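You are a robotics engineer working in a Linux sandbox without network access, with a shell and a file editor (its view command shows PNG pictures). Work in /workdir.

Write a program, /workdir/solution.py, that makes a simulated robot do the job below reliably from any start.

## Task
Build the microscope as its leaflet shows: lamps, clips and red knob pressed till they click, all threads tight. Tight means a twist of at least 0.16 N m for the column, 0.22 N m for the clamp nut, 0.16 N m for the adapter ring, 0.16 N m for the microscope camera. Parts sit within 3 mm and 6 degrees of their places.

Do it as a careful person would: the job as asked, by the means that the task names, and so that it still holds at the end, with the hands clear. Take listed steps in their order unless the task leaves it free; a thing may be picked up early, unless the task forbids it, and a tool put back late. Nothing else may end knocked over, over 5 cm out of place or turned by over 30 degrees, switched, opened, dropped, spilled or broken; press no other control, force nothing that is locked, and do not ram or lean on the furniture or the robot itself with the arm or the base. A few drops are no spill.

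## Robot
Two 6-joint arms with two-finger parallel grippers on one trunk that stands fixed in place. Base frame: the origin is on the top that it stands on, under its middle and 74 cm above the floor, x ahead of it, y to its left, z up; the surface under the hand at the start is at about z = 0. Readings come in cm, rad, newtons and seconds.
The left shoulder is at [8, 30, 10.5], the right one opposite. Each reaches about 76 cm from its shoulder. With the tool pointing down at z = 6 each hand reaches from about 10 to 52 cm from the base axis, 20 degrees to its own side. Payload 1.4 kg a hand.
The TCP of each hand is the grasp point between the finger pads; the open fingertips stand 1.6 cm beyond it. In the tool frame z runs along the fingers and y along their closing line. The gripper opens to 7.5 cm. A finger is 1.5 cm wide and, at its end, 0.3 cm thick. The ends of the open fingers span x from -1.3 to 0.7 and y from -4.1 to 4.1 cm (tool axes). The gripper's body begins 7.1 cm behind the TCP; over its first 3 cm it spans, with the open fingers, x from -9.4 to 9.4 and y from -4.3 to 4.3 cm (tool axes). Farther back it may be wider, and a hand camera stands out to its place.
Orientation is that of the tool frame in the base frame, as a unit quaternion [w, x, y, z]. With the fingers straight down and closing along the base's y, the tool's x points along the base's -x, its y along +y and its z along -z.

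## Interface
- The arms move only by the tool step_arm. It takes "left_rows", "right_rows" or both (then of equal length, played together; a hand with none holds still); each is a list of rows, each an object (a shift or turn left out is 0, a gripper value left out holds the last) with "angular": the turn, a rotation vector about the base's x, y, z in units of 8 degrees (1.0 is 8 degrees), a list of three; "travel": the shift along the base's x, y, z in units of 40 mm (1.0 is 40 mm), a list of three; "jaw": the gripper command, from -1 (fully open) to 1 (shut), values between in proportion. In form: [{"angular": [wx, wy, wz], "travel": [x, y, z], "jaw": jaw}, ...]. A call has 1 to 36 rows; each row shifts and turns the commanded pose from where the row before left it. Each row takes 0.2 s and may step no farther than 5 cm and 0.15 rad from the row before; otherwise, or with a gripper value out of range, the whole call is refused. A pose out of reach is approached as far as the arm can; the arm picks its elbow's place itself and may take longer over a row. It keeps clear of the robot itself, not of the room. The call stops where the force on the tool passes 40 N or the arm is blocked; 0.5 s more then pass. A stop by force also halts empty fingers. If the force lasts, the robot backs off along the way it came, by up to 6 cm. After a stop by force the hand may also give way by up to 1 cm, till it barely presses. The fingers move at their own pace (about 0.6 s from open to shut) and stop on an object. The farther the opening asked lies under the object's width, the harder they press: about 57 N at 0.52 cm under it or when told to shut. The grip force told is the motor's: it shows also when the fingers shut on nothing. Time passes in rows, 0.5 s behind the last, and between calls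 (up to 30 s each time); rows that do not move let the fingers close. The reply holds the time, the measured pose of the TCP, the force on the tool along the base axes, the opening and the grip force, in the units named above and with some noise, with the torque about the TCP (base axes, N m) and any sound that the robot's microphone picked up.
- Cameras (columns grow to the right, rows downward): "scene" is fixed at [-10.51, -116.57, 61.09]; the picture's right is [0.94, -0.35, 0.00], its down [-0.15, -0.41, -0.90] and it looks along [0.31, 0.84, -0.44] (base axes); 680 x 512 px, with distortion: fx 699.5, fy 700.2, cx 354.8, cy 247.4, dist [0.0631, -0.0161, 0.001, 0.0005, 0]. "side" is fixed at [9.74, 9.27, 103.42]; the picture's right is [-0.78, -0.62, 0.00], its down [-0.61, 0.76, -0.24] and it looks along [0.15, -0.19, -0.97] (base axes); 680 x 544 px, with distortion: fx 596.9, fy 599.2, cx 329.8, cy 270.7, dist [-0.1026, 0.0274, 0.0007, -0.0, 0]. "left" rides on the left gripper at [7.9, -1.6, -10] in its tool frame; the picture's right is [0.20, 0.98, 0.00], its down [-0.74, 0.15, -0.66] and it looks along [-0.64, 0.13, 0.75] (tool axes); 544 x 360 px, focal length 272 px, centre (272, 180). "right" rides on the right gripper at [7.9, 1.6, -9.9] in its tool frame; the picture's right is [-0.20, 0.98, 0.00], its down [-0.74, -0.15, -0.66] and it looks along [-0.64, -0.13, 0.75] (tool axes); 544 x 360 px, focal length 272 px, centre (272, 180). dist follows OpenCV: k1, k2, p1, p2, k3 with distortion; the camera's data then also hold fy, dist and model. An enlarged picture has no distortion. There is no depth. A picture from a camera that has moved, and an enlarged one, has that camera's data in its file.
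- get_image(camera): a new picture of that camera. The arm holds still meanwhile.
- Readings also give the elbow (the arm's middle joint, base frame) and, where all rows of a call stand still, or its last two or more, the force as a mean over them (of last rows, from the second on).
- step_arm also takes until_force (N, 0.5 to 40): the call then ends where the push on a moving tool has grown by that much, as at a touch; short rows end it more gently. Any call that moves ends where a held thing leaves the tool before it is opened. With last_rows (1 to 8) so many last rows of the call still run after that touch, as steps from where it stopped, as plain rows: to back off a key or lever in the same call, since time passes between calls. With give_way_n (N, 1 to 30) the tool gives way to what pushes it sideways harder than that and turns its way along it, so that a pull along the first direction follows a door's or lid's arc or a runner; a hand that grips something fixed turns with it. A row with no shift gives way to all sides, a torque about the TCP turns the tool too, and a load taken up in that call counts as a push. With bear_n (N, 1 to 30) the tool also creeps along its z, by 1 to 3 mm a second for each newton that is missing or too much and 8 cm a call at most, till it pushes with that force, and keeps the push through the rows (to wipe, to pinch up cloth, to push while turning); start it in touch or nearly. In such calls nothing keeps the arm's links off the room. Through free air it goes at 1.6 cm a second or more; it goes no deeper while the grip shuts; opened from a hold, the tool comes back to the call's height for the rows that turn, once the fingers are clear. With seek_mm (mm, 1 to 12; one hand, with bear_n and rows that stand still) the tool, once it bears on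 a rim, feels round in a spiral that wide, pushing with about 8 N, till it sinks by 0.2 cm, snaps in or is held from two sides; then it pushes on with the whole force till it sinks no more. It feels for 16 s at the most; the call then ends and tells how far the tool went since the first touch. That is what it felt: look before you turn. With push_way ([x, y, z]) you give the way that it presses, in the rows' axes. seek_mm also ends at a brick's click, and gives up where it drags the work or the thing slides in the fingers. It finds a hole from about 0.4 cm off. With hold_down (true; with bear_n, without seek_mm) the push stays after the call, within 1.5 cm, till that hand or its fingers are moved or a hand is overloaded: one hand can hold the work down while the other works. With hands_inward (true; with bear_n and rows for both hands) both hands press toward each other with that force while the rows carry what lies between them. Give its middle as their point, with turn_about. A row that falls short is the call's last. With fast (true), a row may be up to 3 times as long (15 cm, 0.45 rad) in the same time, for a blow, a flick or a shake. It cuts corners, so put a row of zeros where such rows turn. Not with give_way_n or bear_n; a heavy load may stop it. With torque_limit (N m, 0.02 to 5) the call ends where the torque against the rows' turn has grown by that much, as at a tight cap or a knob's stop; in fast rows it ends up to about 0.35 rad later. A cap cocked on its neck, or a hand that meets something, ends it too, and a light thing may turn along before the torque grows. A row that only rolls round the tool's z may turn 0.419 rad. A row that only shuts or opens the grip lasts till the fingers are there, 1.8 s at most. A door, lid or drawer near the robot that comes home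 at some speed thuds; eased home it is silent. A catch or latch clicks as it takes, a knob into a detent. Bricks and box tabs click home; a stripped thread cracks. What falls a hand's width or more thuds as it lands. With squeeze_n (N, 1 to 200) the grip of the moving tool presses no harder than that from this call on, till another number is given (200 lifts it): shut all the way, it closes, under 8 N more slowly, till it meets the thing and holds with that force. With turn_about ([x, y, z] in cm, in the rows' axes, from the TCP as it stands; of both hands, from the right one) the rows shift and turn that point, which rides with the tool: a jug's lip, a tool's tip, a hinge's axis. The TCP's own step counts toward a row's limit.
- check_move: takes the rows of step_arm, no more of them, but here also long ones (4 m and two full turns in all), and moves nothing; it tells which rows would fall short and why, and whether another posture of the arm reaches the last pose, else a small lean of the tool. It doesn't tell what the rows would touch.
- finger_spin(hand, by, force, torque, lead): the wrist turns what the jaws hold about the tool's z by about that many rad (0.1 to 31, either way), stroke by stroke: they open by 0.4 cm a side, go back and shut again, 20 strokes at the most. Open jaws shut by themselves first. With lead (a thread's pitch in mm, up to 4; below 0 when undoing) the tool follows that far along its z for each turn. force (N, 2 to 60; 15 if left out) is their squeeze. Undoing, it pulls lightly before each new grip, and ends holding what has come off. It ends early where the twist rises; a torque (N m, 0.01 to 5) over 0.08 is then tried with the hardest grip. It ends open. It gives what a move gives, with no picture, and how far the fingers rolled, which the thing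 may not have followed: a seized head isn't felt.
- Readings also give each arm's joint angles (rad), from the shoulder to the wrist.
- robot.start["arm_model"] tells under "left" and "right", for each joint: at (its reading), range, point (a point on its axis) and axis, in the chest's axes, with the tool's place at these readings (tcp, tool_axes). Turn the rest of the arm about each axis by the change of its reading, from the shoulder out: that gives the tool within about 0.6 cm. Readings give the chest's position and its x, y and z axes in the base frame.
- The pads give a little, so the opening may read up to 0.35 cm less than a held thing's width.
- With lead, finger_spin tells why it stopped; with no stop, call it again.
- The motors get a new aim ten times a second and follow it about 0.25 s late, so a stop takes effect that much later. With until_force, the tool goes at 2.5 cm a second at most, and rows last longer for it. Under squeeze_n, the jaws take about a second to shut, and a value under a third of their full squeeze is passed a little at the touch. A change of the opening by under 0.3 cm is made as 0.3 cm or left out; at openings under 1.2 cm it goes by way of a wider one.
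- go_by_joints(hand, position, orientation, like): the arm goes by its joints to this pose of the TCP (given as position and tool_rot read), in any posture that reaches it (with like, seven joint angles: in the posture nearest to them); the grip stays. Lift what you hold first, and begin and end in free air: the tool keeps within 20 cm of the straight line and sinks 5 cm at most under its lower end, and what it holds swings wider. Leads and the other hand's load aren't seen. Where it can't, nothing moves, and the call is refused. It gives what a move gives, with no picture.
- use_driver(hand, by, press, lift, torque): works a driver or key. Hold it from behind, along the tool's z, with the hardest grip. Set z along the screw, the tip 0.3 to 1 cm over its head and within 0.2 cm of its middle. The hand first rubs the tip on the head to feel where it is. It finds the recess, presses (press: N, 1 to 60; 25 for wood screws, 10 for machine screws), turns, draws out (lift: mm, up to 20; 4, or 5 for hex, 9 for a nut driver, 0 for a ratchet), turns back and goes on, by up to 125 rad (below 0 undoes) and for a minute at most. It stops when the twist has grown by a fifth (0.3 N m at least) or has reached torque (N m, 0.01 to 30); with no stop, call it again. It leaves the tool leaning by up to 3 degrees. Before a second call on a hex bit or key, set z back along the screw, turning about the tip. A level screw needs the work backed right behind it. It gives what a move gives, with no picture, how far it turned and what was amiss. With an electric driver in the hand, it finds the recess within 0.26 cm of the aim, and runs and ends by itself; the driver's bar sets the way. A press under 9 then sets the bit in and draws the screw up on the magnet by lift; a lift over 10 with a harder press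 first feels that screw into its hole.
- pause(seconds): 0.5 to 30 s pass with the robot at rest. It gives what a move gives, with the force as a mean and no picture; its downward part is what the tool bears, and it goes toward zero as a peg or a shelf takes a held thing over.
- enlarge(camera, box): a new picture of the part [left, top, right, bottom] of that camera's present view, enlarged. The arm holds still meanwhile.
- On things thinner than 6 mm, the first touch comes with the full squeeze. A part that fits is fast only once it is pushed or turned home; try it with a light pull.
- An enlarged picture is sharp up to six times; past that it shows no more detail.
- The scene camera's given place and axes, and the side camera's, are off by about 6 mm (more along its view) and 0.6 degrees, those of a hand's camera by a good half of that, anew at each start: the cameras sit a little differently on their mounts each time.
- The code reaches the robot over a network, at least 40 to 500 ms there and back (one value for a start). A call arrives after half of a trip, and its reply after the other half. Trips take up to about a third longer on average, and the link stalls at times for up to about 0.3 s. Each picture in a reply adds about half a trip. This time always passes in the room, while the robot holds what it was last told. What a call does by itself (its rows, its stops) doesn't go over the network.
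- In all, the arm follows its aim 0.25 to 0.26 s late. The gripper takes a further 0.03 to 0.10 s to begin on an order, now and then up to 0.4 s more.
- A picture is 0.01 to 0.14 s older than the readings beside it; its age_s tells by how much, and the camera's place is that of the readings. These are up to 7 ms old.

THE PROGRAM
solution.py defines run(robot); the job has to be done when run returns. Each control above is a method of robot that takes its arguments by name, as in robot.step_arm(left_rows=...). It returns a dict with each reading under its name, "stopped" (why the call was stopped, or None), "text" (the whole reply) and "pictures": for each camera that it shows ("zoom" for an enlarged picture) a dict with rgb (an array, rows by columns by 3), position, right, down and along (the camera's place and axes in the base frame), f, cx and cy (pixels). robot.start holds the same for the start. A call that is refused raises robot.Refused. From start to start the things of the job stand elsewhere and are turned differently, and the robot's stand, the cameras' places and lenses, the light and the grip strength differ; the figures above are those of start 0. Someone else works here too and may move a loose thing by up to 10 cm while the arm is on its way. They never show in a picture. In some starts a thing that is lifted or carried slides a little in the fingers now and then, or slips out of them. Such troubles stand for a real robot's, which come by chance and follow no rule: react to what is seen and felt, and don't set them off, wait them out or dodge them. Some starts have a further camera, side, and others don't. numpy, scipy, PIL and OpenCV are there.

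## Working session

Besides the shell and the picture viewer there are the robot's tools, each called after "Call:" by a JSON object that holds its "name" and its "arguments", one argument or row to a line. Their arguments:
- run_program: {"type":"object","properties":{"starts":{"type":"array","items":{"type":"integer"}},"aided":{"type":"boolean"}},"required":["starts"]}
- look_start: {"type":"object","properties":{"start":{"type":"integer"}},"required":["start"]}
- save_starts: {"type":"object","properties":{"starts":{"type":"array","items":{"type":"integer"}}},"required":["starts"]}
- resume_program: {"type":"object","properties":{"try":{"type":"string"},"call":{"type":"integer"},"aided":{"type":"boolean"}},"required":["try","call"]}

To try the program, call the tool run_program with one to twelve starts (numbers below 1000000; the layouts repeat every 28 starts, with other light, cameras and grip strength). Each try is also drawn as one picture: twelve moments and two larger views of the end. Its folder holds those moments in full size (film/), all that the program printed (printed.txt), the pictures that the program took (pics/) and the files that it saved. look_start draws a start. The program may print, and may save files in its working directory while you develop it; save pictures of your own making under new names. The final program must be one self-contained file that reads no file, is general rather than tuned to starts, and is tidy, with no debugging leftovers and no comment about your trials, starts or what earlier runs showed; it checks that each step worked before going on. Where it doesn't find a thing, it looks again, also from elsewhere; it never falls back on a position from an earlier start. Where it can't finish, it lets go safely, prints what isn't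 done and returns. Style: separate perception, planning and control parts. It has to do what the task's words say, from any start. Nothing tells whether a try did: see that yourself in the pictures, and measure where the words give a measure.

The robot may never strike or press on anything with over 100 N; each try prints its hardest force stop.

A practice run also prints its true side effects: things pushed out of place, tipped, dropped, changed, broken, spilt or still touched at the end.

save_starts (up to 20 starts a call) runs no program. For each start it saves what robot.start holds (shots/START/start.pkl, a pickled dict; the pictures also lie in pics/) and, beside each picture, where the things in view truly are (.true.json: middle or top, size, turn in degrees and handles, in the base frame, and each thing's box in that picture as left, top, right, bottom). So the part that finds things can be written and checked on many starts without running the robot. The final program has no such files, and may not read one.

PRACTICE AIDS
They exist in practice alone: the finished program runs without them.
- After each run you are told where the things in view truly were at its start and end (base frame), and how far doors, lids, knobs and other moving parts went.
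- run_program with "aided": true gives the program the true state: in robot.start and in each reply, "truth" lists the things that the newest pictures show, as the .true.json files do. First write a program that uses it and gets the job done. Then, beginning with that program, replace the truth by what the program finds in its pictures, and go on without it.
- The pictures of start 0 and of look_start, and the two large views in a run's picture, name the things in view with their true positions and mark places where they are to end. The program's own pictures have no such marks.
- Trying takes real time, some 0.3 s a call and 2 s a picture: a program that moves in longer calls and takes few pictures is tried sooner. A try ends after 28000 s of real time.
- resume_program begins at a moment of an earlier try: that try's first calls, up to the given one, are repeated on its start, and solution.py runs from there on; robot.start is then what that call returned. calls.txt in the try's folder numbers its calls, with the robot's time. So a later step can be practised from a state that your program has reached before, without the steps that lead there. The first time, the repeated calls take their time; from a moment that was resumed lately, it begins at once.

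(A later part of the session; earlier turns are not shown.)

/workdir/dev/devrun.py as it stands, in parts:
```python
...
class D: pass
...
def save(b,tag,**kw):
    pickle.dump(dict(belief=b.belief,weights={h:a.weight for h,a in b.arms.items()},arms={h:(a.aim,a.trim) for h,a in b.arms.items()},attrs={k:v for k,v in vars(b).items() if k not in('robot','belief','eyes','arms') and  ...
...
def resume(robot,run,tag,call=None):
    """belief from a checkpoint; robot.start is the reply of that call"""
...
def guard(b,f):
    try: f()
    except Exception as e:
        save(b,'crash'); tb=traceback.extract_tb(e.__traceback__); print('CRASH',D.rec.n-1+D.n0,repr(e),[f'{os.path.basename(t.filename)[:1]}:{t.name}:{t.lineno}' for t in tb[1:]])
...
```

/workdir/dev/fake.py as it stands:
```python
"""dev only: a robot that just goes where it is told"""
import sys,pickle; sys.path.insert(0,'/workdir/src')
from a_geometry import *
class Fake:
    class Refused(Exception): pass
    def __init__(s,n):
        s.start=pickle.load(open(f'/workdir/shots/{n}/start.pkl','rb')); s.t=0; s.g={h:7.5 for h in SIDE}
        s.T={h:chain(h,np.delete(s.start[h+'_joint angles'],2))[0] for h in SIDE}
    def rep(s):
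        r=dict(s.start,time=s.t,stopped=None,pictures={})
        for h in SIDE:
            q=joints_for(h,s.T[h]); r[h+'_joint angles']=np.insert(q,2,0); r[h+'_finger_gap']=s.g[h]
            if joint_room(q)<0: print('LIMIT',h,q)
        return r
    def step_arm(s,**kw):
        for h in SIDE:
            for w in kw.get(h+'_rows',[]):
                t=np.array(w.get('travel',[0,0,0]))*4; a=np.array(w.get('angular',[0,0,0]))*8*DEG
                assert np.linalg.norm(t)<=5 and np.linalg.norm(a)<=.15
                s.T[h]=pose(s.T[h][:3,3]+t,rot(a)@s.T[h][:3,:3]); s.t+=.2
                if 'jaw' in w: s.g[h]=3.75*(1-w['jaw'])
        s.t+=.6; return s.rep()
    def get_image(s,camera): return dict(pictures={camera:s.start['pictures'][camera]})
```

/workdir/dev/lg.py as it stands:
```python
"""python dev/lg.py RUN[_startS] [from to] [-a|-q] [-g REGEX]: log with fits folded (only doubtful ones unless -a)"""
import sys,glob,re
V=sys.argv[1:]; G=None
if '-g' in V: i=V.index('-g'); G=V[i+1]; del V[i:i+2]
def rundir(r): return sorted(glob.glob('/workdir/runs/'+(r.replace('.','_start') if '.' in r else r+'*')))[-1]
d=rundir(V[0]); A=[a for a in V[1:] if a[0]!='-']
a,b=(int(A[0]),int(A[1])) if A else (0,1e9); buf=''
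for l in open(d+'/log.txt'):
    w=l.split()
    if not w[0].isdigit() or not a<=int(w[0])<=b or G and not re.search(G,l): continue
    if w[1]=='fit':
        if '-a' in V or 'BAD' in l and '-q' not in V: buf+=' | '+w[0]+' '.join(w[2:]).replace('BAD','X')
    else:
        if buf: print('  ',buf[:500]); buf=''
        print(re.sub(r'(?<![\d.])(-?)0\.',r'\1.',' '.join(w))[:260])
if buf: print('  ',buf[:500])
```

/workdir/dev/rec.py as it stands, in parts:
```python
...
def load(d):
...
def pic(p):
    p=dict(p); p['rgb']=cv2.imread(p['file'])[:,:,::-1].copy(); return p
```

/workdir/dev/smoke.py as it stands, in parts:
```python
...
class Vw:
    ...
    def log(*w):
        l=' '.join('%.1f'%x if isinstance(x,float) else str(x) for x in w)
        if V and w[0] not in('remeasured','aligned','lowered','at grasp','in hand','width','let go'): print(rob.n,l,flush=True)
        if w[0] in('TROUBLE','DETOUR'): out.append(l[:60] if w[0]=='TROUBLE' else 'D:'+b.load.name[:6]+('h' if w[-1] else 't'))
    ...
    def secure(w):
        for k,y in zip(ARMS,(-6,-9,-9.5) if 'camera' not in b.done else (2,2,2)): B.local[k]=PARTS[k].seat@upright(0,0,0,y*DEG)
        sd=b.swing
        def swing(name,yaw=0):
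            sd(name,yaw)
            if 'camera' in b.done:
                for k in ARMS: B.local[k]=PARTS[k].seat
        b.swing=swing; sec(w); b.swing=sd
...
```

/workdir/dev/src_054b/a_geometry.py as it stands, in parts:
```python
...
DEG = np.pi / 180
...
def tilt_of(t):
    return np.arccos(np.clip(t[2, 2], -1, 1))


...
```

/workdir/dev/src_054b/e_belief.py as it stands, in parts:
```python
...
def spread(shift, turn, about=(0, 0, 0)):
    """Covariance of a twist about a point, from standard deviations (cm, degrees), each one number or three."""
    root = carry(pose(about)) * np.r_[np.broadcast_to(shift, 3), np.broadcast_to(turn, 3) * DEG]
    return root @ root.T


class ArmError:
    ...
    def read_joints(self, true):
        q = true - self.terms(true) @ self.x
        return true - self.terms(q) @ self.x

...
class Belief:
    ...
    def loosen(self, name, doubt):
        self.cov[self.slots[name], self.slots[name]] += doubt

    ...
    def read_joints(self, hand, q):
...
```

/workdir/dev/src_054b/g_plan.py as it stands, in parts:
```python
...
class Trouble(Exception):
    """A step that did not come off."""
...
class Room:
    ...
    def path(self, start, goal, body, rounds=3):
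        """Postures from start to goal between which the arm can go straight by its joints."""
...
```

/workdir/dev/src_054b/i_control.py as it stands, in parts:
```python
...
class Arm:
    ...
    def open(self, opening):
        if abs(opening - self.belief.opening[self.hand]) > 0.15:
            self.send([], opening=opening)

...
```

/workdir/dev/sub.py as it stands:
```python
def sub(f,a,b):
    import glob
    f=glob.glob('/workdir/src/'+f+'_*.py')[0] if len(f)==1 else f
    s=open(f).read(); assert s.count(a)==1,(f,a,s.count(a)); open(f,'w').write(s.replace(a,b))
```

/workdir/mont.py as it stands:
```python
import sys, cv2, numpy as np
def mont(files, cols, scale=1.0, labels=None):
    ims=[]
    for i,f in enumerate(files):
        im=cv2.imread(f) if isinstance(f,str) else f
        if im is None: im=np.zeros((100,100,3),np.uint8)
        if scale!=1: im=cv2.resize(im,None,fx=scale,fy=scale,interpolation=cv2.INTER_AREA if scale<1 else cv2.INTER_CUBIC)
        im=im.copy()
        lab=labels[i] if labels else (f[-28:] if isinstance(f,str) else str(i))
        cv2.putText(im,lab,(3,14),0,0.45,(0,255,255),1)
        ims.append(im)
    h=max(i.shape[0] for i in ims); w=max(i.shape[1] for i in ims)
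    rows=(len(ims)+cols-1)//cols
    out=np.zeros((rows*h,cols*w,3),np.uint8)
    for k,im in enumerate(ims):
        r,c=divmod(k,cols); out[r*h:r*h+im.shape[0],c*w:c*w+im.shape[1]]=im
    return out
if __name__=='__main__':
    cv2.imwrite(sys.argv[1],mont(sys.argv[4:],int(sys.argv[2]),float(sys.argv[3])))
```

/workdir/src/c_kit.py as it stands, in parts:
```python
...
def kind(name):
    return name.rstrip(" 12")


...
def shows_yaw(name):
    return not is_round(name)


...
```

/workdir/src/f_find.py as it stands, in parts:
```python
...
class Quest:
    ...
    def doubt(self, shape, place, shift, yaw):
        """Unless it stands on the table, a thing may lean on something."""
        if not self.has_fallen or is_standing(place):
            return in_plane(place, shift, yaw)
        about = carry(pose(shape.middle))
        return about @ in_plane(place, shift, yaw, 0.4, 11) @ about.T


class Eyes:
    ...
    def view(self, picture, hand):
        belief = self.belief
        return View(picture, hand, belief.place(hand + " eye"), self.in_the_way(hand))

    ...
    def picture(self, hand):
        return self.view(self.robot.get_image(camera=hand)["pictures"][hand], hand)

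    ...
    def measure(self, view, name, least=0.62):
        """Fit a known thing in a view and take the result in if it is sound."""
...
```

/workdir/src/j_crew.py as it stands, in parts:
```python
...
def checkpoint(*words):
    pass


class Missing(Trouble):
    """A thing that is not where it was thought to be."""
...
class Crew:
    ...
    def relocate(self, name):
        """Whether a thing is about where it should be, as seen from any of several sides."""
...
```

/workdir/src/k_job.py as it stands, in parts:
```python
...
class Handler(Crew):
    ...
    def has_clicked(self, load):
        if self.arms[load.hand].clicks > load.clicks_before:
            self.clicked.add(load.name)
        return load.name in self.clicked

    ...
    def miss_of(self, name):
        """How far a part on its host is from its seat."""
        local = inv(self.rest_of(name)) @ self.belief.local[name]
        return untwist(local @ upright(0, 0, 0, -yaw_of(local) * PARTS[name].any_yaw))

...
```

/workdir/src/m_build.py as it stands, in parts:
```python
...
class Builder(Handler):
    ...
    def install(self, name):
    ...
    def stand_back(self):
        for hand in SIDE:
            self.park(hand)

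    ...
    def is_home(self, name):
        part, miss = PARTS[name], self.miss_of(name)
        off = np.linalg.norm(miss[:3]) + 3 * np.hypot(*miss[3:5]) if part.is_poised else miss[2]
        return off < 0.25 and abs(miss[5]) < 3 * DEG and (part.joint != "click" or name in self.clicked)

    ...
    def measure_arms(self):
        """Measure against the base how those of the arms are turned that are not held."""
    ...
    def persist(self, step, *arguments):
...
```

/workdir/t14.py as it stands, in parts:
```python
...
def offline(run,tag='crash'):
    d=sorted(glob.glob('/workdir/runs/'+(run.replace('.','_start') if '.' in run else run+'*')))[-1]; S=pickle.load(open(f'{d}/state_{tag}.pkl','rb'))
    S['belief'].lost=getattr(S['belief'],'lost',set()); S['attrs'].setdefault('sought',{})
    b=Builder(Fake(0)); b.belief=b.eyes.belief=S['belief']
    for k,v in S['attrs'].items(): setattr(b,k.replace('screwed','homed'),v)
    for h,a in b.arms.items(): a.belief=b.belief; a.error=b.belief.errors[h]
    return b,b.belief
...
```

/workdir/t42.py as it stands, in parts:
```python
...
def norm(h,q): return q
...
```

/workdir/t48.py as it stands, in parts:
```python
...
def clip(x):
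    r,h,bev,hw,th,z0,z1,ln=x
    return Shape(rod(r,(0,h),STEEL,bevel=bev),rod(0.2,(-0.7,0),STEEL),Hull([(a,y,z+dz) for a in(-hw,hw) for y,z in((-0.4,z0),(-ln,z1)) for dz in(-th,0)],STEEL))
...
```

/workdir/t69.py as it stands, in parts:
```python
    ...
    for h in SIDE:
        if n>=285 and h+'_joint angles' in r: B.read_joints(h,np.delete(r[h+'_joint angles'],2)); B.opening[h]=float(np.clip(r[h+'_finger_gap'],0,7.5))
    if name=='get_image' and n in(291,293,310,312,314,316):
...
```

```bash
cd /workdir && grep "fit . ring light" runs/046_start21/log.txt | tail -32 | awk '{printf "%s%s:%s:%s ", $1,$3,$6,$7}'; echo; python dev/lg.py 046.21 1125 1400 -q | grep -v "^   " | cut -c1-100 | head -40; python dev/ov.py 046.21 1138 -p; cp runs/046_start21/film/11*.png v/b.png
```

```text
806l:17:0.88/0.6 855l:108:1.00/1.2 1042l:151:0.81/0.8 1044r:81:0.81/0.2 1046l:158:0.84/0.5 1048r:116:0.91/0.6 1073l:103:0.85/0.8 1075l:103:0.86/0.7 1079l:68:0.85/0.9 1080l:93:0.90/1.1 1082l:113:0.31/1.6 1086l:125:0.53/2.2 1117l:71:0.78/0.7 1119r:92:0.92/1.2 1138r:83:0.98/0.3 1143l:34:0.91/1.2 1145l:29:0.21/0.4 1172l:109:0.22/0.4 1174r:89:0.81/2.1 1176l:117:0.17/0.6 1178r:113:0.27/2.0 1182r:46:0.13/0.3 1190r:96:0.27/1.2 1191r:43:0.09/0.6 1193l:125:0.22/0.7 1194l:23:0.35/0.3 1195l:24:0.38/0.1 1196r:90:0.32/1.7 1199l:20:0.35/0.4 1200r:62:0.82/3.8 1205l:129:0.89/0.7 1207r:88:0.93/0.9 
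1125 at grasp [-.11 .01 -. .36 -.46 .28]
1126 width 1.36 1.40
1128 in hand True [-.21 -.05 -.01 .23 .52 .1 ] force [-1. .1 -1.1]
1128 DETOUR [32. 6. .] .00 None
1131 remeasured right 1 [-21.62 -4.87 -16.6 1.86 -2.01 89.16]
1134 aside [ .03 .08 -.16 .11 -.15 -.09]
1141 TAKE monitor left 63.00 .00 5.40 (-2, 0)
1148 at grasp [ .04 -.02 .05 .05 -. -.18]
1149 width 1.33 1.40
1151 in hand True [ .17 -.01 .32 -.24 -1.2 .43] force [ .5 -.9 -1.8]
1154 remeasured left 1 [ .15 -. 2.66 .26 -.49 -.5 ]
1157 remeasured right 1 [ .21 .02 2.66 .13 -.28 -.37]
1161 aligned [ .04 -.04 1.48 -.23 .02 -.02]
1162 lowered .20 [-.04 .04 .25 -.37 .15 .11] [ 2.2 -1.5 .5]
1163 lowered .00 [-.04 .04 .16 -.37 .15 .11] [ 1.7 -1.9 .3]
1165 squaring [-.01 .02 .17 -.26 .15 .04]
1168 let go [-.01 .02 .17 -.26 .15 .04]
1170 END monitor [-.07 .03 -.12 .24 -.18 .09]
1174 ARMS [1.64 1.06 . ] [.21 .18 .34]
1178 ARMS [ 1.63 1.1 -.09] [.2 .14 .29]
1178 SWING focus arm .33
1181 TAKE focus arm right 84.00 120.00 .80 (0, -10.0)
1188 at grasp [-.05 .03 .06 -.03 -.1 .1 ]
1189 width 5.15 5.20
1191 remeasured right 0 [-. -.03 .06 .27 .29 .76]
1194 remeasured left 1 [-.01 -.02 .02 .28 -.23 .75]
1196 squaring [-. -.01 .02 .22 -.39 .71]
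1200 squaring [-.02 -.02 .02 .25 -.3 .16]
1207 ARMS [-.54 .4 -.67] [.22 .2 .31]
1207 SAVED monitor wall 4118 cpu 346
```

```bash
cd /workdir && cat dev/rec.py && sed -n 100,188p src/d_sight.py && cat dev/devrun.py
```

```text
"""dev only: record every call"""
import pickle, time, numpy as np, cv2, os
class Rec:
    def __init__(s, robot):
        s._r=robot; s.start=robot.start; s.Refused=robot.Refused; s.f=open('rec.pkl','wb'); s.n=0
        os.makedirs('im',exist_ok=True); s._save('start',{},robot.start)
    def _save(s,name,kw,r):
        d=dict(r); d['pictures']={}
        for c,p in r.get('pictures',{}).items():
            p=dict(p); fn=f'im/{s.n:04d}_{c}.jpg'; cv2.imwrite(fn,p.pop('rgb')[:,:,::-1],[cv2.IMWRITE_JPEG_QUALITY,98,cv2.IMWRITE_JPEG_SAMPLING_FACTOR,cv2.IMWRITE_JPEG_SAMPLING_FACTOR_444]); p['file']=fn; d['pictures'][c]=p
        pickle.dump((s.n,name,kw,d),s.f); s.f.flush(); s.n+=1
    def note(s,**kw):
        pickle.dump((s.n,'note',kw,{}),s.f); s.f.flush()
    def __getattr__(s,name):
        f=getattr(s._r,name)
        def g(**kw):
            r=f(**kw); s._save(name,kw,r); return r
        return g
def load(d):
    out=[]
    with open(d+'/rec.pkl','rb') as f:
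        while True:
            try: e=pickle.load(f)
            except EOFError: break
            for p in e[3].get('pictures',{}).values(): p['file']=d+'/'+p['file']
            out.append(e)
    return out
def pic(p):
    p=dict(p); p['rgb']=cv2.imread(p['file'])[:,:,::-1].copy(); return p
        spots = pixels + offsets[:, None, None] * self.normals
        along, level = self.normals[:, ::-1] * (1, -1), self.view.level
        r = self.strength(sum(self.view.sample(spots + k * along + 0.8 * self.normals, level)
                              - self.view.sample(spots + k * along - 0.8 * self.normals, level) for k in (-1, 0, 1)) / 3)
        peak = (r[1:-1] >= r[:-2]) & (r[1:-1] > r[2:]) & (r[1:-1] > 0.022)
        near = np.exp(-0.5 * (offsets[1:-1, None] / (0.6 * span + 0.5)) ** 2)
        merit = np.where(peak, np.sqrt(np.minimum(r[1:-1], 0.25)) * near, 0)
        best, column = merit.argmax(0) + 1, np.arange(len(pixels))
        a, b, c = r[best - 1, column], r[best, column], r[best + 1, column]
        found = offsets[best] + 0.25 * (a - c) / np.minimum(a - 2 * b + c, -1e-9)
        return np.where(merit.max(0) > 0, found, np.nan)


def thinned(count, most):
    return np.linspace(0, count - 1, min(count, most)).astype(int)


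class Fit:
    """A shape's place as a picture shows it, starting from a guess and the guess's covariance.

    place is the result, information and pull its weight and gradient as twists of the shape, share the part
    of its edges that were found, and surprise how far it lies from the guess in standard deviations."""

    def __init__(self, view, shape, guess, doubt, around=(), rim_only=False):
        self.view, self.place, self.share, self.count, self.surprise = view, guess, 0.0, 0, 0.0
        scale = view.pixel_size(apply(guess, shape.middle))
        self.tolerance = max(1.0, 0.04 / scale)
        left = self.hunt(shape, doubt, around, rim_only)
        outline = Outline(view, shape, self.place, around, 150, rim_only)
        if len(outline.points) < 12:
            return
        weight = np.linalg.inv(doubt + 1e-9 * np.eye(6))
        slopes = np.einsum("ni,nij->nj", outline.normals, view.motion(self.place, outline.points))
        span = min(2.5 * np.sqrt(np.einsum("ni,ij,nj->n", slopes, left, slopes).max()), 14)
        for span in np.geomspace(max(span, 3 * self.tolerance), 2 * self.tolerance, 3 if span < 7 else 5):
            outline = Outline(view, shape, self.place, around, 300, rim_only)
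            if len(outline.points) < 12:
                return
            offsets = outline.match(view.project(apply(self.place, outline.points)), span)
            slopes = np.einsum("ni,nij->nj", outline.normals, view.motion(self.place, outline.points))
            found, offsets = np.isfinite(offsets), np.nan_to_num(offsets)
            away, x = untwist(inv(guess) @ self.place), np.zeros(6)
            for width in (0.6, 0.4, 0.3, 0.3):
                w = found / (1 + ((offsets - slopes @ x) / (width * span)) ** 2) ** 2 / (0.45 * span) ** 2
                self.information = slopes.T @ (slopes * w[:, None])
                x = np.linalg.solve(self.information + weight, slopes.T @ (w * offsets) - weight @ away)
            self.place, misses = self.place @ twist(x), offsets - slopes @ x
        self.pull, self.count = slopes.T @ (w * misses), len(misses)
        self.share = np.average(found & (np.abs(misses) < self.tolerance), weights=0.2 + 0.8 * outline.firm)
        self.surprise = np.sqrt((away + x) @ weight @ (away + x))
        self.blur(shape, scale)

    def hunt(self, shape, doubt, around, rim_only):
        """Try the outline at the places that the doubt allows, from coarse to fine; tells the doubt that is left."""
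        for _ in range(4):
            values, vectors = np.linalg.eigh(doubt)
            root = vectors * np.sqrt(np.maximum(values, 0))
            outline = Outline(self.view, shape, self.place, around, 100, rim_only)
            if len(outline.points) < 12:
                break
            slopes = np.einsum("ni,nij->nj", outline.normals, self.view.motion(self.place, outline.points)) @ root
            _, gains, ways = np.linalg.svd(slopes / np.sqrt(len(slopes)), full_matrices=False)
            if gains[0] < 1.3 * self.tolerance:
                break
            step = 1.3
            while np.prod(1 + 2 * np.floor(3.2 * gains / step)) > 9000:
                step *= 1.15
            counts = np.floor(3.2 * gains / step)
            grid = np.stack(np.meshgrid(*[np.arange(-n, n + 1) * step / gain for n, gain in zip(counts, gains + 1e-9)]), -1)
            grid = grid.reshape(-1, 6)[(grid.reshape(-1, 6) ** 2).sum(1) < 13]
            twists = grid @ ways @ root.T
            turns = Rotation.from_rotvec(twists[:, 3:]).as_matrix()
            pixels = self.view.project(apply(self.place, outline.points @ turns.transpose(0, 2, 1) + twists[:, None, :3]))
            merit = outline.response(pixels, max(1.0, 0.55 * step)).mean(1) - 0.008 * (grid ** 2).sum(1)
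            self.place = self.place @ twist(twists[merit.argmax()])
            root = root @ ways.T * np.minimum(1, 0.6 * step / (gains + 1e-9))
            doubt = root @ root.T
        return doubt

    def blur(self, shape, scale):
        """Allow for errors that all edges share: those of the shape's measures and of the picture's sharpness."""
        sight = shape.middle - apply(inv(self.place), self.view.camera[:3, 3])
        slack = np.hypot(0.012, 0.12 * scale)
        floor = np.diag(np.repeat([slack, 1.3 * slack / shape.reach], 3) ** 2)
        floor[:3, :3] += np.outer(sight, sight) * (1.3 * slack / shape.reach) ** 2
        floor[3:, 3:] += np.diag(shape.vague ** 2)
        about = carry(pose(shape.middle))
        soften = np.linalg.inv(np.eye(6) + self.information @ about @ floor @ about.T)
        self.information, self.pull = soften @ self.information, soften @ self.pull
"""dev only: logging, overlays, checkpoints"""
import sys,os,time,pickle,traceback; sys.path[:0]=['/workdir/dev','/workdir/src']
from rec import Rec
from m_build import *
np.set_printoptions(suppress=True,precision=2,linewidth=200)
class D: pass
def log(*w):
    D.f.write(f'{D.rec.n-1+D.n0} '+' '.join('%.2f'%x if isinstance(x,float) else str(x) for x in w)+'\n'); D.f.flush()
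def overlay(eyes,view,name,fit):
    view.dev=getattr(view,'dev',[]); sh=shape_of(name)
    o=Outline(view,sh,fit.place,eyes.belief.things([name]),300) if fit.count else None
    if o is not None and len(o.points):
        px=view.project(apply(fit.place,o.points)); D.rec.note(n=view.n,name=name,camera=view.camera,place=fit.place,share=fit.share,tools={h:(eyes.belief.place(h+" fingers"),eyes.belief.opening[h]) for h in SIDE},px=px.astype(np.float32),ok=np.abs(o.match(px,2*fit.tolerance))<fit.tolerance)
def start(robot,n0=0):
    D.rec=Rec(robot); D.f=open('log.txt','w'); D.t0=time.time(); D.n0=n0
    for m in list(sys.modules.values()):
        if getattr(m,'__file__',None) and '/workdir/src/' in m.__file__: m.log=log; m.checkpoint=keep
    om,ov=Eyes.measure,Eyes.view
    def view(s,*a):
        v=ov(s,*a); v.n=D.rec.n-1; return v
    def measure(s,v,name,*a,**k):
        f=om(s,v,name,*a,**k)
        if f.count: log('   fit',v.hand[0],name,f.count,'%.2f/%.1f'%(f.share,f.surprise),'' if f.sound else 'BAD'); overlay(s,v,name,f)
        return f
    Eyes.view,Eyes.measure=view,measure
    return D.rec
def save(b,tag,**kw):
    pickle.dump(dict(belief=b.belief,weights={h:a.weight for h,a in b.arms.items()},arms={h:(a.aim,a.trim) for h,a in b.arms.items()},attrs={k:v for k,v in vars(b).items() if k not in('robot','belief','eyes','arms') and not callable(v)},call=D.rec.n-1+D.n0,**kw),open(f'state_{tag}.pkl','wb')); log('SAVED',tag,'wall %d cpu %d'%(time.time()-D.t0,time.process_time()))
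def keep(b,tag):
    save(b,tag if tag!='trouble' else 'trouble%d'%(D.rec.n-1+D.n0))
    D.bad=getattr(D,'bad',0)+1 if tag=='trouble' else 0
    if D.bad>3 or time.time()-D.t0>getattr(D,'limit',7200): raise RuntimeError('cut off')
def resume(robot,run,tag,call=None):
    """belief from a checkpoint; robot.start is the reply of that call"""
    import glob
    d=sorted(glob.glob('/workdir/runs/'+(run.replace('.','_start') if '.' in run else run+'*')))[-1]
    S=pickle.load(open(f'{d}/state_{tag}.pkl','rb')); S['call']=call or S['call']; open('n0','w').write(str(S['call']))
    S['belief'].lost=getattr(S['belief'],'lost',set()); S['attrs'].setdefault('sought',{})
    robot=start(robot,S['call']); b=Builder(robot,S['belief'])
    for k,v in S.get('attrs',{}).items(): setattr(b,k.replace('screwed','homed'),v)
    for h,(aim,trim) in S.get('arms',{}).items(): b.arms[h].aim,b.arms[h].trim=aim,trim
    for h,w in S.get('weights',{}).items(): b.arms[h].weight=w
    if b.load:
        l=b.load; old=l.grip; l.part=PARTS[l.name]; l.grip=l.planned.grip=min(l.part.grips,key=lambda g:abs(g.width-old.width)+abs(g.tip-old.tip)+np.abs(np.subtract(g.at,old.at)).sum())
    return robot,b,b.belief,S
def heard(r): return [l for l in r['text'].split('\n') if not l.startswith(('left_','right_','time','chest','left joints','right joints','stops so'))]
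def guard(b,f):
    try: f()
    except Exception as e:
        save(b,'crash'); tb=traceback.extract_tb(e.__traceback__); print('CRASH',D.rec.n-1+D.n0,repr(e),[f'{os.path.basename(t.filename)[:1]}:{t.name}:{t.lineno}' for t in tb[1:]])
def replay_aims(b,run,call):
    """bring the arms' aims from the checkpoint that `run` began with up to its call `call`"""
    import glob; from rec import load
    d=sorted(glob.glob('/workdir/runs/'+(run.replace('.','_start') if '.' in run else run+'*')))[-1]; n0=int(open(d+'/n0').read()); open('n0','w').write(str(call)); D.n0=call
    for n,name,kw,r in load(d):
        if name!='step_arm' or n+n0>call: continue
        for h,a in b.arms.items():
            for w in kw.get(h+'_rows',[]): a.aim=pose(a.aim[:3,3]+4*np.array(w.get('travel',[0,0,0])),rot(np.array(w.get('angular',[0,0,0]))*8*DEG)@a.aim[:3,:3])
            if r['stopped'] and h+'_rows' in kw: a.aim=chain(h,np.delete(r[h+'_joint angles'],2))[0]
```

```bash
cd /workdir && cat > t74.py <<'EOF'
"""offline audit: wide-prior fits of the installed parts in the last pictures of finished runs"""
from t14 import *
from rec import load,pic
import copy as cp, sys
NAMES=("plate","clip 1","clip 2","lamp 1","lamp 2","ring light","lens","monitor")
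for d in sorted(glob.glob('runs/05[34]_*/state_monitor.pkl'))[int(sys.argv[1])::2]:
    d=os.path.dirname(d); run=d[5:].replace('_start','.'); b,B=offline(run,'monitor'); S=pickle.load(open(d+'/state_monitor.pkl','rb'))
    recs=[e for e in load(d) if e[1]!='note' and S['call']-9<=e[0]<=S['call']]; views=[]
    out={n:[] for n in NAMES}
    for n in NAMES: B.loosen(n,spread(0.2,(4,4,3*shows_yaw(n))))
    first=[e for e in load(d) if e[1]=='step_arm' and e[0]<S['call']-9][-1]
    for n,name,kw,r in [first]+recs:
        for h in SIDE:
            if h+'_joint angles' in r: B.read_joints(h,np.delete(r[h+'_joint angles'],2)); B.opening[h]=float(np.clip(r[h+'_finger_gap'],0,7.5))
        if name in('get_image','enlarge') and n>=S['call']-4:
            h=kw['camera']; v=b.eyes.view(pic(r['pictures'].get('zoom') or r['pictures'][h]),h)
            for o in ('base','column',*ARMS): b.eyes.measure(v,o,0.6)
            for nm in NAMES:
                f=b.eyes.measure(v,nm,0.7); out[nm].append('%d:%.2f'%(f.count,f.share))
    print(run)
    for nm in NAMES:
        m=b.miss_of(nm); sd=np.sqrt(np.diag(B.doubt(nm,B.parent[nm])))
        print('   %-11s'%nm,'%-24s'%' '.join(out[nm]),'off %.2f tilt %.1f yaw %.1f'%(np.linalg.norm(m[:3]),np.hypot(*m[3:5])/DEG,m[5]/DEG),'sd %.2f %.1f'%(sd[:3].max(),sd[3:].max()/DEG))
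EOF
(python t74.py 0 > o1.txt 2>&1 &); python t74.py 1 > o2.txt 2>&1; sleep 5; cat o1.txt o2.txt | awk '/^0/{r=$1;next}{print $0, r}' | sort | cut -c4-100 | awk '{k=substr($0,1,10); c[k]++; if (k ~ /ring/ || c[k]<=7) print}'
```

```text
clip 1      0:0.00 13:1.00 0:0.00    off 0.03 tilt 0.5 yaw -0.4 sd 0.20 4.0 054.35
clip 1      0:0.00 21:1.00 65:0.91   off 0.06 tilt 1.4 yaw -0.3 sd 0.14 3.8 053.24
clip 1      0:0.00 25:1.00 13:0.85   off 0.08 tilt 0.5 yaw 0.1 sd 0.14 3.8 053.42
clip 1      0:0.00 27:0.96 18:0.72   off 0.09 tilt 0.4 yaw 0.5 sd 0.14 3.8 053.44
clip 1      0:0.00 31:0.97 21:0.67   off 0.09 tilt 0.3 yaw -0.2 sd 0.15 3.8 053.43
clip 1      0:0.00 32:0.91 57:0.93   off 0.04 tilt 0.3 yaw 0.9 sd 0.05 3.6 054.31
clip 1      0:0.00 34:0.94 60:0.85   off 0.07 tilt 0.7 yaw 1.1 sd 0.06 3.6 053.29
clip 2      0:0.00 0:0.00 0:0.00     off 0.03 tilt 0.1 yaw 0.4 sd 0.20 4.1 053.43
clip 2      0:0.00 0:0.00 17:0.47    off 0.03 tilt 0.0 yaw 0.4 sd 0.20 4.1 053.28
clip 2      0:0.00 0:0.00 20:0.40    off 0.02 tilt 0.1 yaw -0.1 sd 0.20 4.1 054.38
clip 2      0:0.00 0:0.00 25:0.88    off 0.07 tilt 1.0 yaw -0.0 sd 0.14 3.8 053.42
clip 2      0:0.00 0:0.00 27:0.93    off 0.07 tilt 0.3 yaw -0.2 sd 0.14 3.8 053.44
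clip 2      0:0.00 0:0.00 29:0.83    off 0.10 tilt 0.9 yaw 1.5 sd 0.14 3.9 053.29
clip 2      0:0.00 0:0.00 29:0.93    off 0.06 tilt 0.3 yaw 0.2 sd 0.14 3.8 054.34
lamp 1      0:0.00 53:0.95 22:0.99   off 0.11 tilt 0.6 yaw -0.6 sd 0.15 1.6 054.38
lamp 1      0:0.00 54:0.94 0:0.00    off 0.14 tilt 0.7 yaw -1.1 sd 0.15 1.6 053.28
lamp 1      0:0.00 54:0.96 19:0.93   off 0.11 tilt 0.6 yaw -0.4 sd 0.15 1.5 054.34
lamp 1      0:0.00 54:0.96 25:0.94   off 0.08 tilt 0.4 yaw -0.3 sd 0.06 1.5 053.29
lamp 1      0:0.00 61:0.95 25:0.95   off 0.06 tilt 0.2 yaw -0.4 sd 0.06 1.2 053.24
lamp 1      0:0.00 64:0.96 24:0.96   off 0.02 tilt 0.3 yaw -0.1 sd 0.14 1.0 054.31
lamp 1      0:0.00 72:0.97 26:0.87   off 0.09 tilt 0.6 yaw -0.1 sd 0.08 1.2 053.43
lamp 2      0:0.00 0:0.00 110:0.97   off 0.07 tilt 0.4 yaw -1.2 sd 0.11 1.1 054.34
lamp 2      0:0.00 0:0.00 113:0.97   off 0.18 tilt 0.4 yaw -1.1 sd 0.11 1.1 053.29
lamp 2      0:0.00 0:0.00 90:0.94    off 0.06 tilt 0.4 yaw -2.6 sd 0.12 1.1 053.44
lamp 2      0:0.00 0:0.00 92:0.94    off 0.15 tilt 0.2 yaw -1.6 sd 0.12 1.1 053.28
lamp 2      0:0.00 0:0.00 93:0.91    off 0.13 tilt 0.0 yaw -0.3 sd 0.12 1.1 053.42
lamp 2      0:0.00 0:0.00 96:0.99    off 0.13 tilt 0.4 yaw -1.1 sd 0.11 1.2 054.38
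lamp 2      0:0.00 0:0.00 97:0.95    off 0.08 tilt 0.2 yaw -0.5 sd 0.11 1.1 054.31
lens        0:0.00 111:0.75 129:0.81 off 0.12 tilt 0.4 yaw 0.0 sd 0.05 0.4 054.34
lens        0:0.00 113:0.77 128:0.83 off 0.12 tilt 0.4 yaw -0.0 sd 0.04 0.4 054.38
lens        0:0.00 115:0.69 117:0.88 off 0.20 tilt 0.6 yaw 0.0 sd 0.11 0.9 053.29
lens        0:0.00 119:0.70 95:0.88  off 0.23 tilt 1.9 yaw -0.0 sd 0.09 0.8 053.28
lens        0:0.00 140:0.79 129:0.84 off 0.11 tilt 0.3 yaw 0.0 sd 0.04 0.3 054.31
lens        0:0.00 146:0.86 158:0.79 off 0.15 tilt 0.4 yaw 0.0 sd 0.04 0.3 053.44
lens        0:0.00 155:0.90 163:0.83 off 0.13 tilt 0.3 yaw -0.0 sd 0.04 0.3 053.42
monitor     102:1.00 57:0.98 0:0.00  off 0.09 tilt 0.7 yaw 0.2 sd 0.06 0.7 054.33
monitor     119:0.99 41:1.00 33:0.97 off 0.11 tilt 0.8 yaw 0.2 sd 0.06 0.8 053.47
monitor     300:0.86 58:0.97 91:0.98 off 0.15 tilt 1.0 yaw -0.0 sd 0.07 0.5 053.29
monitor     300:0.87 62:0.95 94:0.99 off 0.24 tilt 1.5 yaw 0.3 sd 0.07 0.5 054.38
monitor     300:0.88 22:0.82 87:0.98 off 0.11 tilt 2.6 yaw -1.2 sd 0.05 0.4 053.28
monitor     300:0.88 24:0.96 109:0.97 off 0.15 tilt 1.8 yaw -0.5 sd 0.05 0.4 054.31
monitor     300:0.88 49:0.61 120:0.93 off 0.05 tilt 2.8 yaw -1.0 sd 0.05 0.4 053.43
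plate       0:0.00 0:0.00 0:0.00     off 0.03 tilt 0.1 yaw -0.0 sd 0.20 4.0 054.31
plate       0:0.00 0:0.00 0:0.00     off 0.03 tilt 0.1 yaw -0.0 sd 0.21 4.1 053.30
plate       0:0.00 0:0.00 0:0.00     off 0.03 tilt 0.2 yaw -0.0 sd 0.20 4.0 054.34
plate       0:0.00 0:0.00 0:0.00     off 0.03 tilt 0.4 yaw 0.0 sd 0.20 4.0 054.38
plate       0:0.00 0:0.00 0:0.00     off 0.03 tilt 0.6 yaw -0.0 sd 0.21 4.0 053.29
plate       0:0.00 0:0.00 0:0.00     off 0.05 tilt 0.6 yaw 0.0 sd 0.21 4.1 053.47
plate       0:0.00 0:0.00 0:0.00     off 0.06 tilt 0.5 yaw 0.0 sd 0.21 4.1 054.37
ring light  0:0.00 109:0.80 111:0.84 off 0.54 tilt 9.4 yaw 0.3 sd 0.04 0.8 054.34
ring light  0:0.00 121:0.88 77:0.90  off 0.07 tilt 0.2 yaw 0.0 sd 0.04 0.8 054.38
ring light  0:0.00 127:0.86 106:0.88 off 0.03 tilt 0.5 yaw -0.0 sd 0.04 0.7 053.28
ring light  0:0.00 127:0.86 87:0.93  off 0.04 tilt 0.5 yaw 0.0 sd 0.03 0.6 053.29
ring light  0:0.00 152:0.89 84:0.90  off 0.03 tilt 0.3 yaw -0.0 sd 0.03 0.6 054.31
ring light  0:0.00 168:0.89 157:0.92 off 0.07 tilt 0.4 yaw -0.0 sd 0.03 0.4 053.44
ring light  0:0.00 171:0.89 178:0.89 off 0.08 tilt 0.5 yaw -0.0 sd 0.03 0.4 053.42
ring light  0:0.00 179:0.84 140:0.91 off 0.03 tilt 0.7 yaw -0.0 sd 0.03 0.5 053.43
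ring light  0:0.00 181:0.83 102:0.90 off 0.05 tilt 0.4 yaw -0.0 sd 0.03 0.5 053.24
ring light  177:0.92 155:0.89 136:0.87 off 0.07 tilt 0.5 yaw -0.0 sd 0.02 0.4 054.35
ring light  80:0.94 135:0.85 156:0.83 off 0.06 tilt 0.3 yaw -0.0 sd 0.03 0.5 053.54
ring light  82:0.93 151:0.81 203:0.87 off 0.05 tilt 0.3 yaw -0.0 sd 0.03 0.4 054.37
ring light  84:0.92 135:0.87 109:0.86 off 0.02 tilt 0.3 yaw -0.0 sd 0.03 0.5 054.33
ring light  92:0.92 130:0.88 137:0.84 off 0.04 tilt 0.4 yaw 0.0 sd 0.02 0.4 053.30
ring light  94:0.79 121:0.88 115:0.92 off 0.06 tilt 0.5 yaw 0.0 sd 0.03 0.5 053.23
ring light  95:0.93 115:0.83 102:0.87 off 0.07 tilt 0.2 yaw -0.0 sd 0.03 0.5 054.36
ring light  99:0.89 122:0.89 136:0.87 off 0.06 tilt 0.3 yaw 0.0 sd 0.02 0.4 053.47
```

```bash
cd /workdir && cat > e9.py <<'EOF'
import sys; sys.path.insert(0,'dev')
from sub import sub
sub('m','''        for name in PARTS:
            self.persist(self.install, name)
            self.done.append(name)
            checkpoint(self, name)
        self.persist(self.stand_back)
''','''        for _ in range(3):
            for name in self.left_to_do():
                self.persist(self.install, name)
                self.done.append(name)
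                checkpoint(self, name)
            self.persist(self.look_over)
            if not self.left_to_do():
                return self.persist(self.stand_back)
        raise Trouble("some parts don't stay in place")

    def left_to_do(self):
        return [name for name in PARTS if name not in self.done]
''')
sub('m','''        if name in ("camera", "monitor"):
            self.secure((1.1 if name == "camera" else 1.45) * DEG)
''','''        if "camera" in self.homed:
            self.secure((1.45 if "monitor" in self.homed else 1.1) * DEG)

    def look_over(self):
        """Measure afresh the parts that a touch can shift or turn; one that has been disturbed is to be done again."""
        belief = self.belief
        self.done = [name for name in self.done if belief.parent[name] == PARTS[name].host]
        doubts = {name: spread(0.2, (4, 4, 3 * shows_yaw(name))) for name in self.done if kind(name) in UNFIXED}
        for name, doubt in doubts.items():
            belief.loosen(name, doubt)
        self.measure_arms()
        for name, doubt in doubts.items():
            if np.diag(belief.doubt(name, PARTS[name].host))[:3].min() > 0.17 ** 2 or not self.is_home(name, 5 * DEG):
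                belief.loosen(name, doubt)
                if not self.relocate(name):
                    if name not in self.clicked:
                        raise Missing(name)
                elif not self.is_home(name, 5 * DEG):
                    self.done.remove(name)
            log("LOOKED OVER", name, self.miss_of(name) * SHOW, name in self.done)
''')
sub('m','''    def is_home(self, name):
        part, miss = PARTS[name], self.miss_of(name)
        off = np.linalg.norm(miss[:3]) + 3 * np.hypot(*miss[3:5]) if part.is_poised else miss[2]
        return off < 0.25 and abs(miss[5]) < 3 * DEG and (part.joint != "click" or name in self.clicked)
''','''    def is_home(self, name, askew=3 * DEG):
        part, miss = PARTS[name], self.miss_of(name)
        tilt = np.hypot(*miss[3:5])
        off = np.linalg.norm(miss[:3]) + 3 * tilt if part.is_poised else miss[2]
        return (off < 0.25 and abs(miss[5]) < askew and tilt < 5 * DEG + tilt_of(part.sag)
                and (part.joint != "click" or name in self.clicked))
''')
sub('m','''        if load.name in self.done or self.has_clicked(load):''','''        if in_fit and load.name in self.homed or self.has_clicked(load):''')
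sub('m','''{', '.join(name for name in PARTS if name not in self.done) or 'standing back'}''','''{', '.join(self.left_to_do()) or 'the last look, standing back'}''')
sub('m','''class Builder(Handler):''','''UNFIXED = ("clip", "lamp", "ring light", "monitor")


class Builder(Handler):''')
sub('m','''# =====================================================================================


UNFIXED''','''# =====================================================================================

UNFIXED''')
EOF
python e9.py; cat dev/smoke.py dev/fake.py dev/probe.py; cat src/l_screw.py
```

```text
"""python dev/smoke.py LAYOUT... [-v]: the whole job on a kinematic robot without eyes"""
import sys,time,traceback,resource; sys.path[:0]=['/workdir','/workdir/dev','/workdir/src']
from t3 import world
from fake import Fake
import m_build; from m_build import *
np.set_printoptions(suppress=True,precision=2,linewidth=200)
V='-v' in sys.argv
class Rob(Fake):
    n=0; width={}
    def rep(s):
        r=dict(s.start,time=s.t,stopped=None,pictures={},text='heard: snap')
        for h in SIDE:
            q=joints_for(h,s.T[h]); r[h+'_joint angles']=np.insert(q,2,0); r[h+'_finger_gap']=s.g[h] or s.width.get(h,0)
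        s.n+=1; return r
class F: sound=True; count=100; share=1
class Vw:
    def __init__(s,h): s.hand=h
def run(n):
    rob=Rob(n); b=Builder(rob); B=b.belief; W=world(n); out=[]
    def log(*w):
        l=' '.join('%.1f'%x if isinstance(x,float) else str(x) for x in w)
        if V and w[0] not in('remeasured','aligned','lowered','at grasp','in hand','width','let go'): print(rob.n,l,flush=True)
        if w[0] in('TROUBLE','DETOUR'): out.append(l[:60] if w[0]=='TROUBLE' else 'D:'+b.load.name[:6]+('h' if w[-1] else 't'))
    for m in list(sys.modules.values()):
        if '/src/' in (getattr(m,'__file__','') or ''): m.log=log
    E=b.eyes; E.picture=lambda h:Vw(h); E.close_up=lambda h,*a:Vw(h); E.measure_fingers=lambda v:0; E.measure_all=lambda v:{}
    def measure(v,name,least=0):
        E.seen.add(B.root(name)); B.cov[B.slots[name],B.slots[name]]*=0.01; return F
    E.measure=measure
    def search(v,name,*a):
        if rob.n<8: return False
        B.put(name,W.local[name],spread(.1,1)); return True
    E.search=search
    so=b.shut_on
    def shut_on(name,t,sq): rob.width[t.hand]=t.grip.width-.1; so(name,t,sq)
    b.shut_on=shut_on
    ot=Screwing.__dict__.get('_turn') or Screwing.turn; Screwing._turn=ot
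    def turn(s,end,sq):
        rob.width[s.arm.hand]=s.turning.grip.width-.1; Arm.twist=lambda a,p:0.5 if s.height<0 and (not s.on_lens or b.busy) else .03
        r=ot(s,end,sq); B.local[s.name][2,3]=max(B.local[s.name][2,3]-.2,PARTS[s.name].seat[2,3]-.06); return r
    Screwing.turn=turn
    sec=b.secure
    def secure(w):
        for k,y in zip(ARMS,(-6,-9,-9.5) if 'camera' not in b.done else (2,2,2)): B.local[k]=PARTS[k].seat@upright(0,0,0,y*DEG)
        sd=b.swing
        def swing(name,yaw=0):
            sd(name,yaw)
            if 'camera' in b.done:
                for k in ARMS: B.local[k]=PARTS[k].seat
        b.swing=swing; sec(w); b.swing=sd
    b.secure=secure
    t0=time.process_time()
    try: b.build(); end='OK'
    except Trouble as e: end='FAIL '+str(e)
    except Exception: end='CRASH '+traceback.format_exc()[-900:]
    print(n,end,len(b.done),'calls',rob.n,'cpu %d'%(time.process_time()-t0),'rss %d'%(resource.getrusage(0).ru_maxrss/1e3),out[:12],flush=True)
for n in [int(a) for a in sys.argv[1:] if a.isdigit()]: run(n)
"""dev only: a robot that just goes where it is told"""
import sys,pickle; sys.path.insert(0,'/workdir/src')
from a_geometry import *
class Fake:
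    class Refused(Exception): pass
    def __init__(s,n):
        s.start=pickle.load(open(f'/workdir/shots/{n}/start.pkl','rb')); s.t=0; s.g={h:7.5 for h in SIDE}
        s.T={h:chain(h,np.delete(s.start[h+'_joint angles'],2))[0] for h in SIDE}
    def rep(s):
        r=dict(s.start,time=s.t,stopped=None,pictures={})
        for h in SIDE:
            q=joints_for(h,s.T[h]); r[h+'_joint angles']=np.insert(q,2,0); r[h+'_finger_gap']=s.g[h]
            if joint_room(q)<0: print('LIMIT',h,q)
        return r
    def step_arm(s,**kw):
        for h in SIDE:
            for w in kw.get(h+'_rows',[]):
                t=np.array(w.get('travel',[0,0,0]))*4; a=np.array(w.get('angular',[0,0,0]))*8*DEG
                assert np.linalg.norm(t)<=5 and np.linalg.norm(a)<=.15
                s.T[h]=pose(s.T[h][:3,3]+t,rot(a)@s.T[h][:3,:3]); s.t+=.2
                if 'jaw' in w: s.g[h]=3.75*(1-w['jaw'])
        s.t+=.6; return s.rep()
    def get_image(s,camera): return dict(pictures={camera:s.start['pictures'][camera]})
import sys; sys.path.insert(0,'/workdir/dev')
from devrun import *
def run(robot):
    b=Builder(start(robot)); guard(b,b.build)
from k_job import *

# =====================================================================================
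# The job, part 2: threads.
# =====================================================================================


class Screwing:
    """One hand at a part on its thread, turning it stroke by stroke; at is the hand's angle along the stroke."""

    def __init__(self, crew, name):
        self.crew, self.belief, self.name, self.thread = crew, crew.belief, name, PARTS[name].thread
        self.on_lens, self.twists = "lens" in self.belief.lineage(name), []
        self.turning = self.prepare(*self.choose())
        self.arm, self.at, self.turned = crew.arms[self.turning.hand], self.turning.length / 2, 0.0
        log("TURN", name, self.arm.hand, self.turning.lean / DEG, self.turning.length / DEG, self.turning.grip.tip)
        room = crew.room(self.arm.hand, other_arm=not crew.may_move(OTHER[self.arm.hand]))
        self.hover = way_out(room, self.arc(self.at)[0], self.turning.body)
        if self.hover is None:
            raise NoWay(f"no way to the {name}")
        self.arm.open(self.turning.grip.round_about)
        crew.go(self.arm.hand, self.arm.posture(self.hover), self.turning.arc(0, self.turning.length)[::3])
        crew.eyes.measure_all(crew.eyes.picture(self.arm.hand))
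        if not self.look() and not crew.confirm(name, OTHER[self.arm.hand]):
            raise Missing(name)
        self.arm.line(self.arc(self.at)[0])

    def choose(self):
        """How one hand is to turn the part, and how the other one is to hold what would turn along."""
        belief, name, drags = self.belief, self.name, self.thread.drags
        ways = ([way for _, way in steadied_turnings(belief, name, self.crew.planner)] if drags else
                [(turning, None) for turning in turnings(belief, name)])
        for turning, taking in ways[:25]:
            stops = [(turning, turning.tool(turning.length / 2, 0.1))]
            stops += [(taking, belief.place(drags) @ taking.hold)] if drags else []
            if all(way_out(self.crew.room(way.hand, other_arm=False), tool, way.body) is not None for way, tool in stops):
                return turning, taking
        raise NoWay(f"no way to turn the {name}")

    def prepare(self, turning, taking):
        if taking:
            self.crew.steady([(0, taking)])
        return turning

    @property
    def height(self):
        return self.crew.miss_of(self.name)[2]

    def arc(self, end):
        return self.turning.arc(self.at, end, self.height)[1:]

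    def look(self):
        foot = points_of(self.name, self.belief.place(self.name) @ upright(0, 0, -1), (-1, 5.5))
        return self.crew.inspect(self.arm.hand, self.name, foot)

    def square(self, angle):
        """The first angle from a given one on at which the fingers meet the part's faces squarely."""
        if is_round(self.name):
            return angle
        yaw = yaw_of(self.belief.place(self.name)) - self.turning.facing
        return angle + (self.turning.first - angle - yaw + 3 * DEG) % (np.pi / 2) - 3 * DEG

    def reach_back(self, start):
        """Swing the open hand to where the next stroke can begin."""
        for opening in (self.turning.grip.round_about, None):
            goal = self.square(start)
            if opening or abs(goal - self.at) > 2 * DEG:
                self.arm.line(*self.arc(goal), step=1.9, opening=opening)
                self.at = goal
                self.look()

    def steered(self, tools):
        """Strokes on the lens tend to swing the focus arm round the column: lean against that on the way."""
        if not self.on_lens or self.crew.busy:
            return tools
        swing = np.clip(1.5 * ARM_LENGTH * self.crew.miss_of("focus arm")[5], -0.8, 0.8)
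        aside = swing * self.belief.place("focus arm")[:3, 0]
        return [shifted(tool, -aside * min(1, (len(tools) - 1 - i) / 2)) for i, tool in enumerate(tools)]

    def turn(self, end, squeeze):
        """Grip the part if need be, and turn it; tells the twist at the end, or None if the fingers came off."""
        arm, belief, angle = self.arm, self.belief, end - self.at
        grip = dict(opening=0, squeeze_n=squeeze) if belief.opening[arm.hand] > self.turning.grip.width + 0.4 else {}
        try:
            arm.line(*self.steered(self.arc(end)), push=2, step=1.9, rest=1, **grip)
            twist = np.sign(angle) * arm.twist(belief.place(self.name)[:3, 3])
        except Trouble:
            twist, short = None, rotvec(arm.tool @ inv(self.turning.tool(end)))[2]
            end, angle = end - short, angle - short
        self.at, self.turned = end, self.turned + max(angle, 0.1)
        descent = min(self.thread.pitch * angle / (2 * np.pi), max(self.height, 0))
        belief.local[self.name] = belief.local[self.name] @ upright(0, 0, -descent, -angle)
        belief.loosen(self.name, spread((0.008, 0.008, 0.04 * abs(angle)), (0.2, 0.2, 5 * shows_yaw(self.name))))
        belief.loosen("base", in_plane(belief.place("base"), 0.01, 0.05, 0, 0))
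        self.crew.allow_creep(0.8 if self.on_lens else 0.35)
        self.twists.append(twist or 0.0)
        log("turn", angle / DEG, twist, arm.force, self.crew.miss_of("focus arm")[5] / DEG if self.on_lens else 0.0, self.height, belief.opening[arm.hand])
        return twist

    def stroke(self, squeeze, most=np.inf):
        """One stroke, in short pieces where it may meet a firm seat; tells the twist at its end."""
        self.reach_back(max(0, (self.turning.length - most) / 2) if is_round(self.name) else 0)
        end, wary = min(self.turning.length, self.at + most), self.height < 0.17 and not self.on_lens
        for angle in np.linspace(self.at, end, 2 + int((end - self.at) / (36 * DEG)) * wary)[1:]:
            twist = self.turn(angle, squeeze)
            if twist is None or twist > 0.24:
                break
        return twist or 0.0

    def run_down(self, turns):
        """Make some turns, or fewer if the part meets with a twist; tells whether it did."""
        goal = self.turned + 2 * np.pi * turns
        while self.turned < goal:
            if self.stroke(self.thread.squeeze) > 0.24:
                return True
        return False

    def tighten(self):
        """Turn on till a fresh grip, too, meets with more than the twist that is asked for and the arm's own friction."""
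        squeeze = self.thread.squeeze
        for _ in range(8):
            if not self.run_down(9):
                raise Trouble(f"the {self.name} turns without getting tight")
            twist = self.stroke(squeeze, 25 * DEG)
            friction = np.clip(np.median(self.twists[:5]), 0.03, 0.15)
            if max(twist - 0.2, np.mean(sorted(self.twists[-10:])[-4:]) - friction - 0.06) > self.thread.tight:
                return
            squeeze = min(squeeze * (1.25 if twist > 0.2 else 1), 200)
        raise Trouble(f"the {self.name} doesn't get tight")

    def leave(self):
        self.arm.line(*self.arc(self.turning.length / 2), step=1.9, opening=self.turning.grip.round_about)
        self.look()
        self.arm.line(self.hover)
        self.crew.let_be()


class Ratchet(Screwing):
    """A hand at the camera, whose lens lies loosely in its arm.

    While the other hand holds the lens, a turn of the camera draws both threads between them tight; while it doesn't,
    all three parts turn together."""

    def prepare(self, turning, taking):
        self.pinch, self.holder = taking, self.crew.arms[taking.hand]
        self.low = turning.whole.first - turning.first
        self.high = self.low + turning.length
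        log("RATCHET", self.low / DEG, self.high / DEG, taking.lean / DEG, taking.heading / DEG)
        return turning.whole

    def pull(self):
        """One stroke against the held lens, in short pieces; tells the greatest twist."""
        most = 0.0
        for angle in np.linspace(self.low, self.high, 2 + int((self.high - self.low) / (10 * DEG)))[1:]:
            twist = self.turn(angle, self.thread.squeeze)
            most = max(most, twist or 0.0)
            if twist is None or most > self.thread.tight + 0.2:
                break
        self.arm.relax()
        return most

    def tighten(self):
        """Pull till two strokes running meet with more than the twist asked for and the arm's own friction."""
        crew, squeeze, twists = self.crew, self.thread.squeeze, []
        self.reach_back(max(0, self.low - np.pi / 2))
        self.turn(self.low, squeeze)
        crew.busy.add(self.arm.hand)
        crew.close_on(self.thread.drags, [(0, self.pinch)], squeeze)
        while len(twists) < 14:
            twists.append(self.pull())
            self.holder.open(self.pinch.grip.ajar)
            if len(twists) > 1 and min(twists[-2:]) > self.thread.tight + 0.2:
                return self.dismiss_holder()
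            self.turn(self.low, squeeze)
            squeeze *= 1.2 if 0.2 < twists[-1] <= self.thread.tight + 0.2 else 1
            crew.shut_on(self.thread.drags, self.pinch, squeeze)
        raise Trouble(f"the {self.name} doesn't get tight")

    def dismiss_holder(self):
        self.holder.relax()
        self.holder.open(self.pinch.grip.opening)
        self.crew.withdraw(self.holder.hand)
        self.crew.park(self.holder.hand, [self.arm.posture(tool) for tool in self.turning.arc(0, self.turning.length)[::3]])
        self.crew.busy.clear()

    def face_front(self):
        """Turn the camera till it is square with the base."""
        for _ in range(6):
            self.reach_back(0)
            askew = self.crew.yaw_on_base(self.name)
            log("askew", askew / DEG)
            if abs(askew) < 1.5 * DEG:
                break
            self.turn(min((self.at + askew + 4 * DEG) % np.pi - 4 * DEG, self.turning.length), self.thread.squeeze)
```

```bash
cd /workdir
(timeout 500 python dev/smoke.py 4 11 > o1.txt 2>&1 &); timeout 500 python dev/smoke.py 24 25 > o2.txt 2>&1; sleep 20; cat o1.txt o2.txt
cat > solution.py <<'EOF'
import sys; sys.path.insert(0,'/workdir/dev')
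from devrun import *
def run(robot):
    robot,b,B,S=resume(robot,'054.53','trouble285')
    def main():
        first=[1]
        def step():
            if first: first.pop(); raise Trouble('left the tool')
            b.install('lamp 2')
        D.bad=-4
        b.persist(step); save(b,'lamp 2'); b.stand_back()
    guard(b,main)
EOF
```

```text
4 OK 19 calls 518 cpu 95 rss 124 ['D:monitoh']
11 OK 19 calls 519 cpu 98 rss 132 ['D:monitoh']
24 OK 19 calls 537 cpu 122 rss 128 ['TROUBLE no way to take the lamp 2', 'D:screenh', 'D:monitot']
25 OK 19 calls 543 cpu 111 rss 132 ['D:monitot', 'D:monitoh', 'TROUBLE no free path for the right arm']
```

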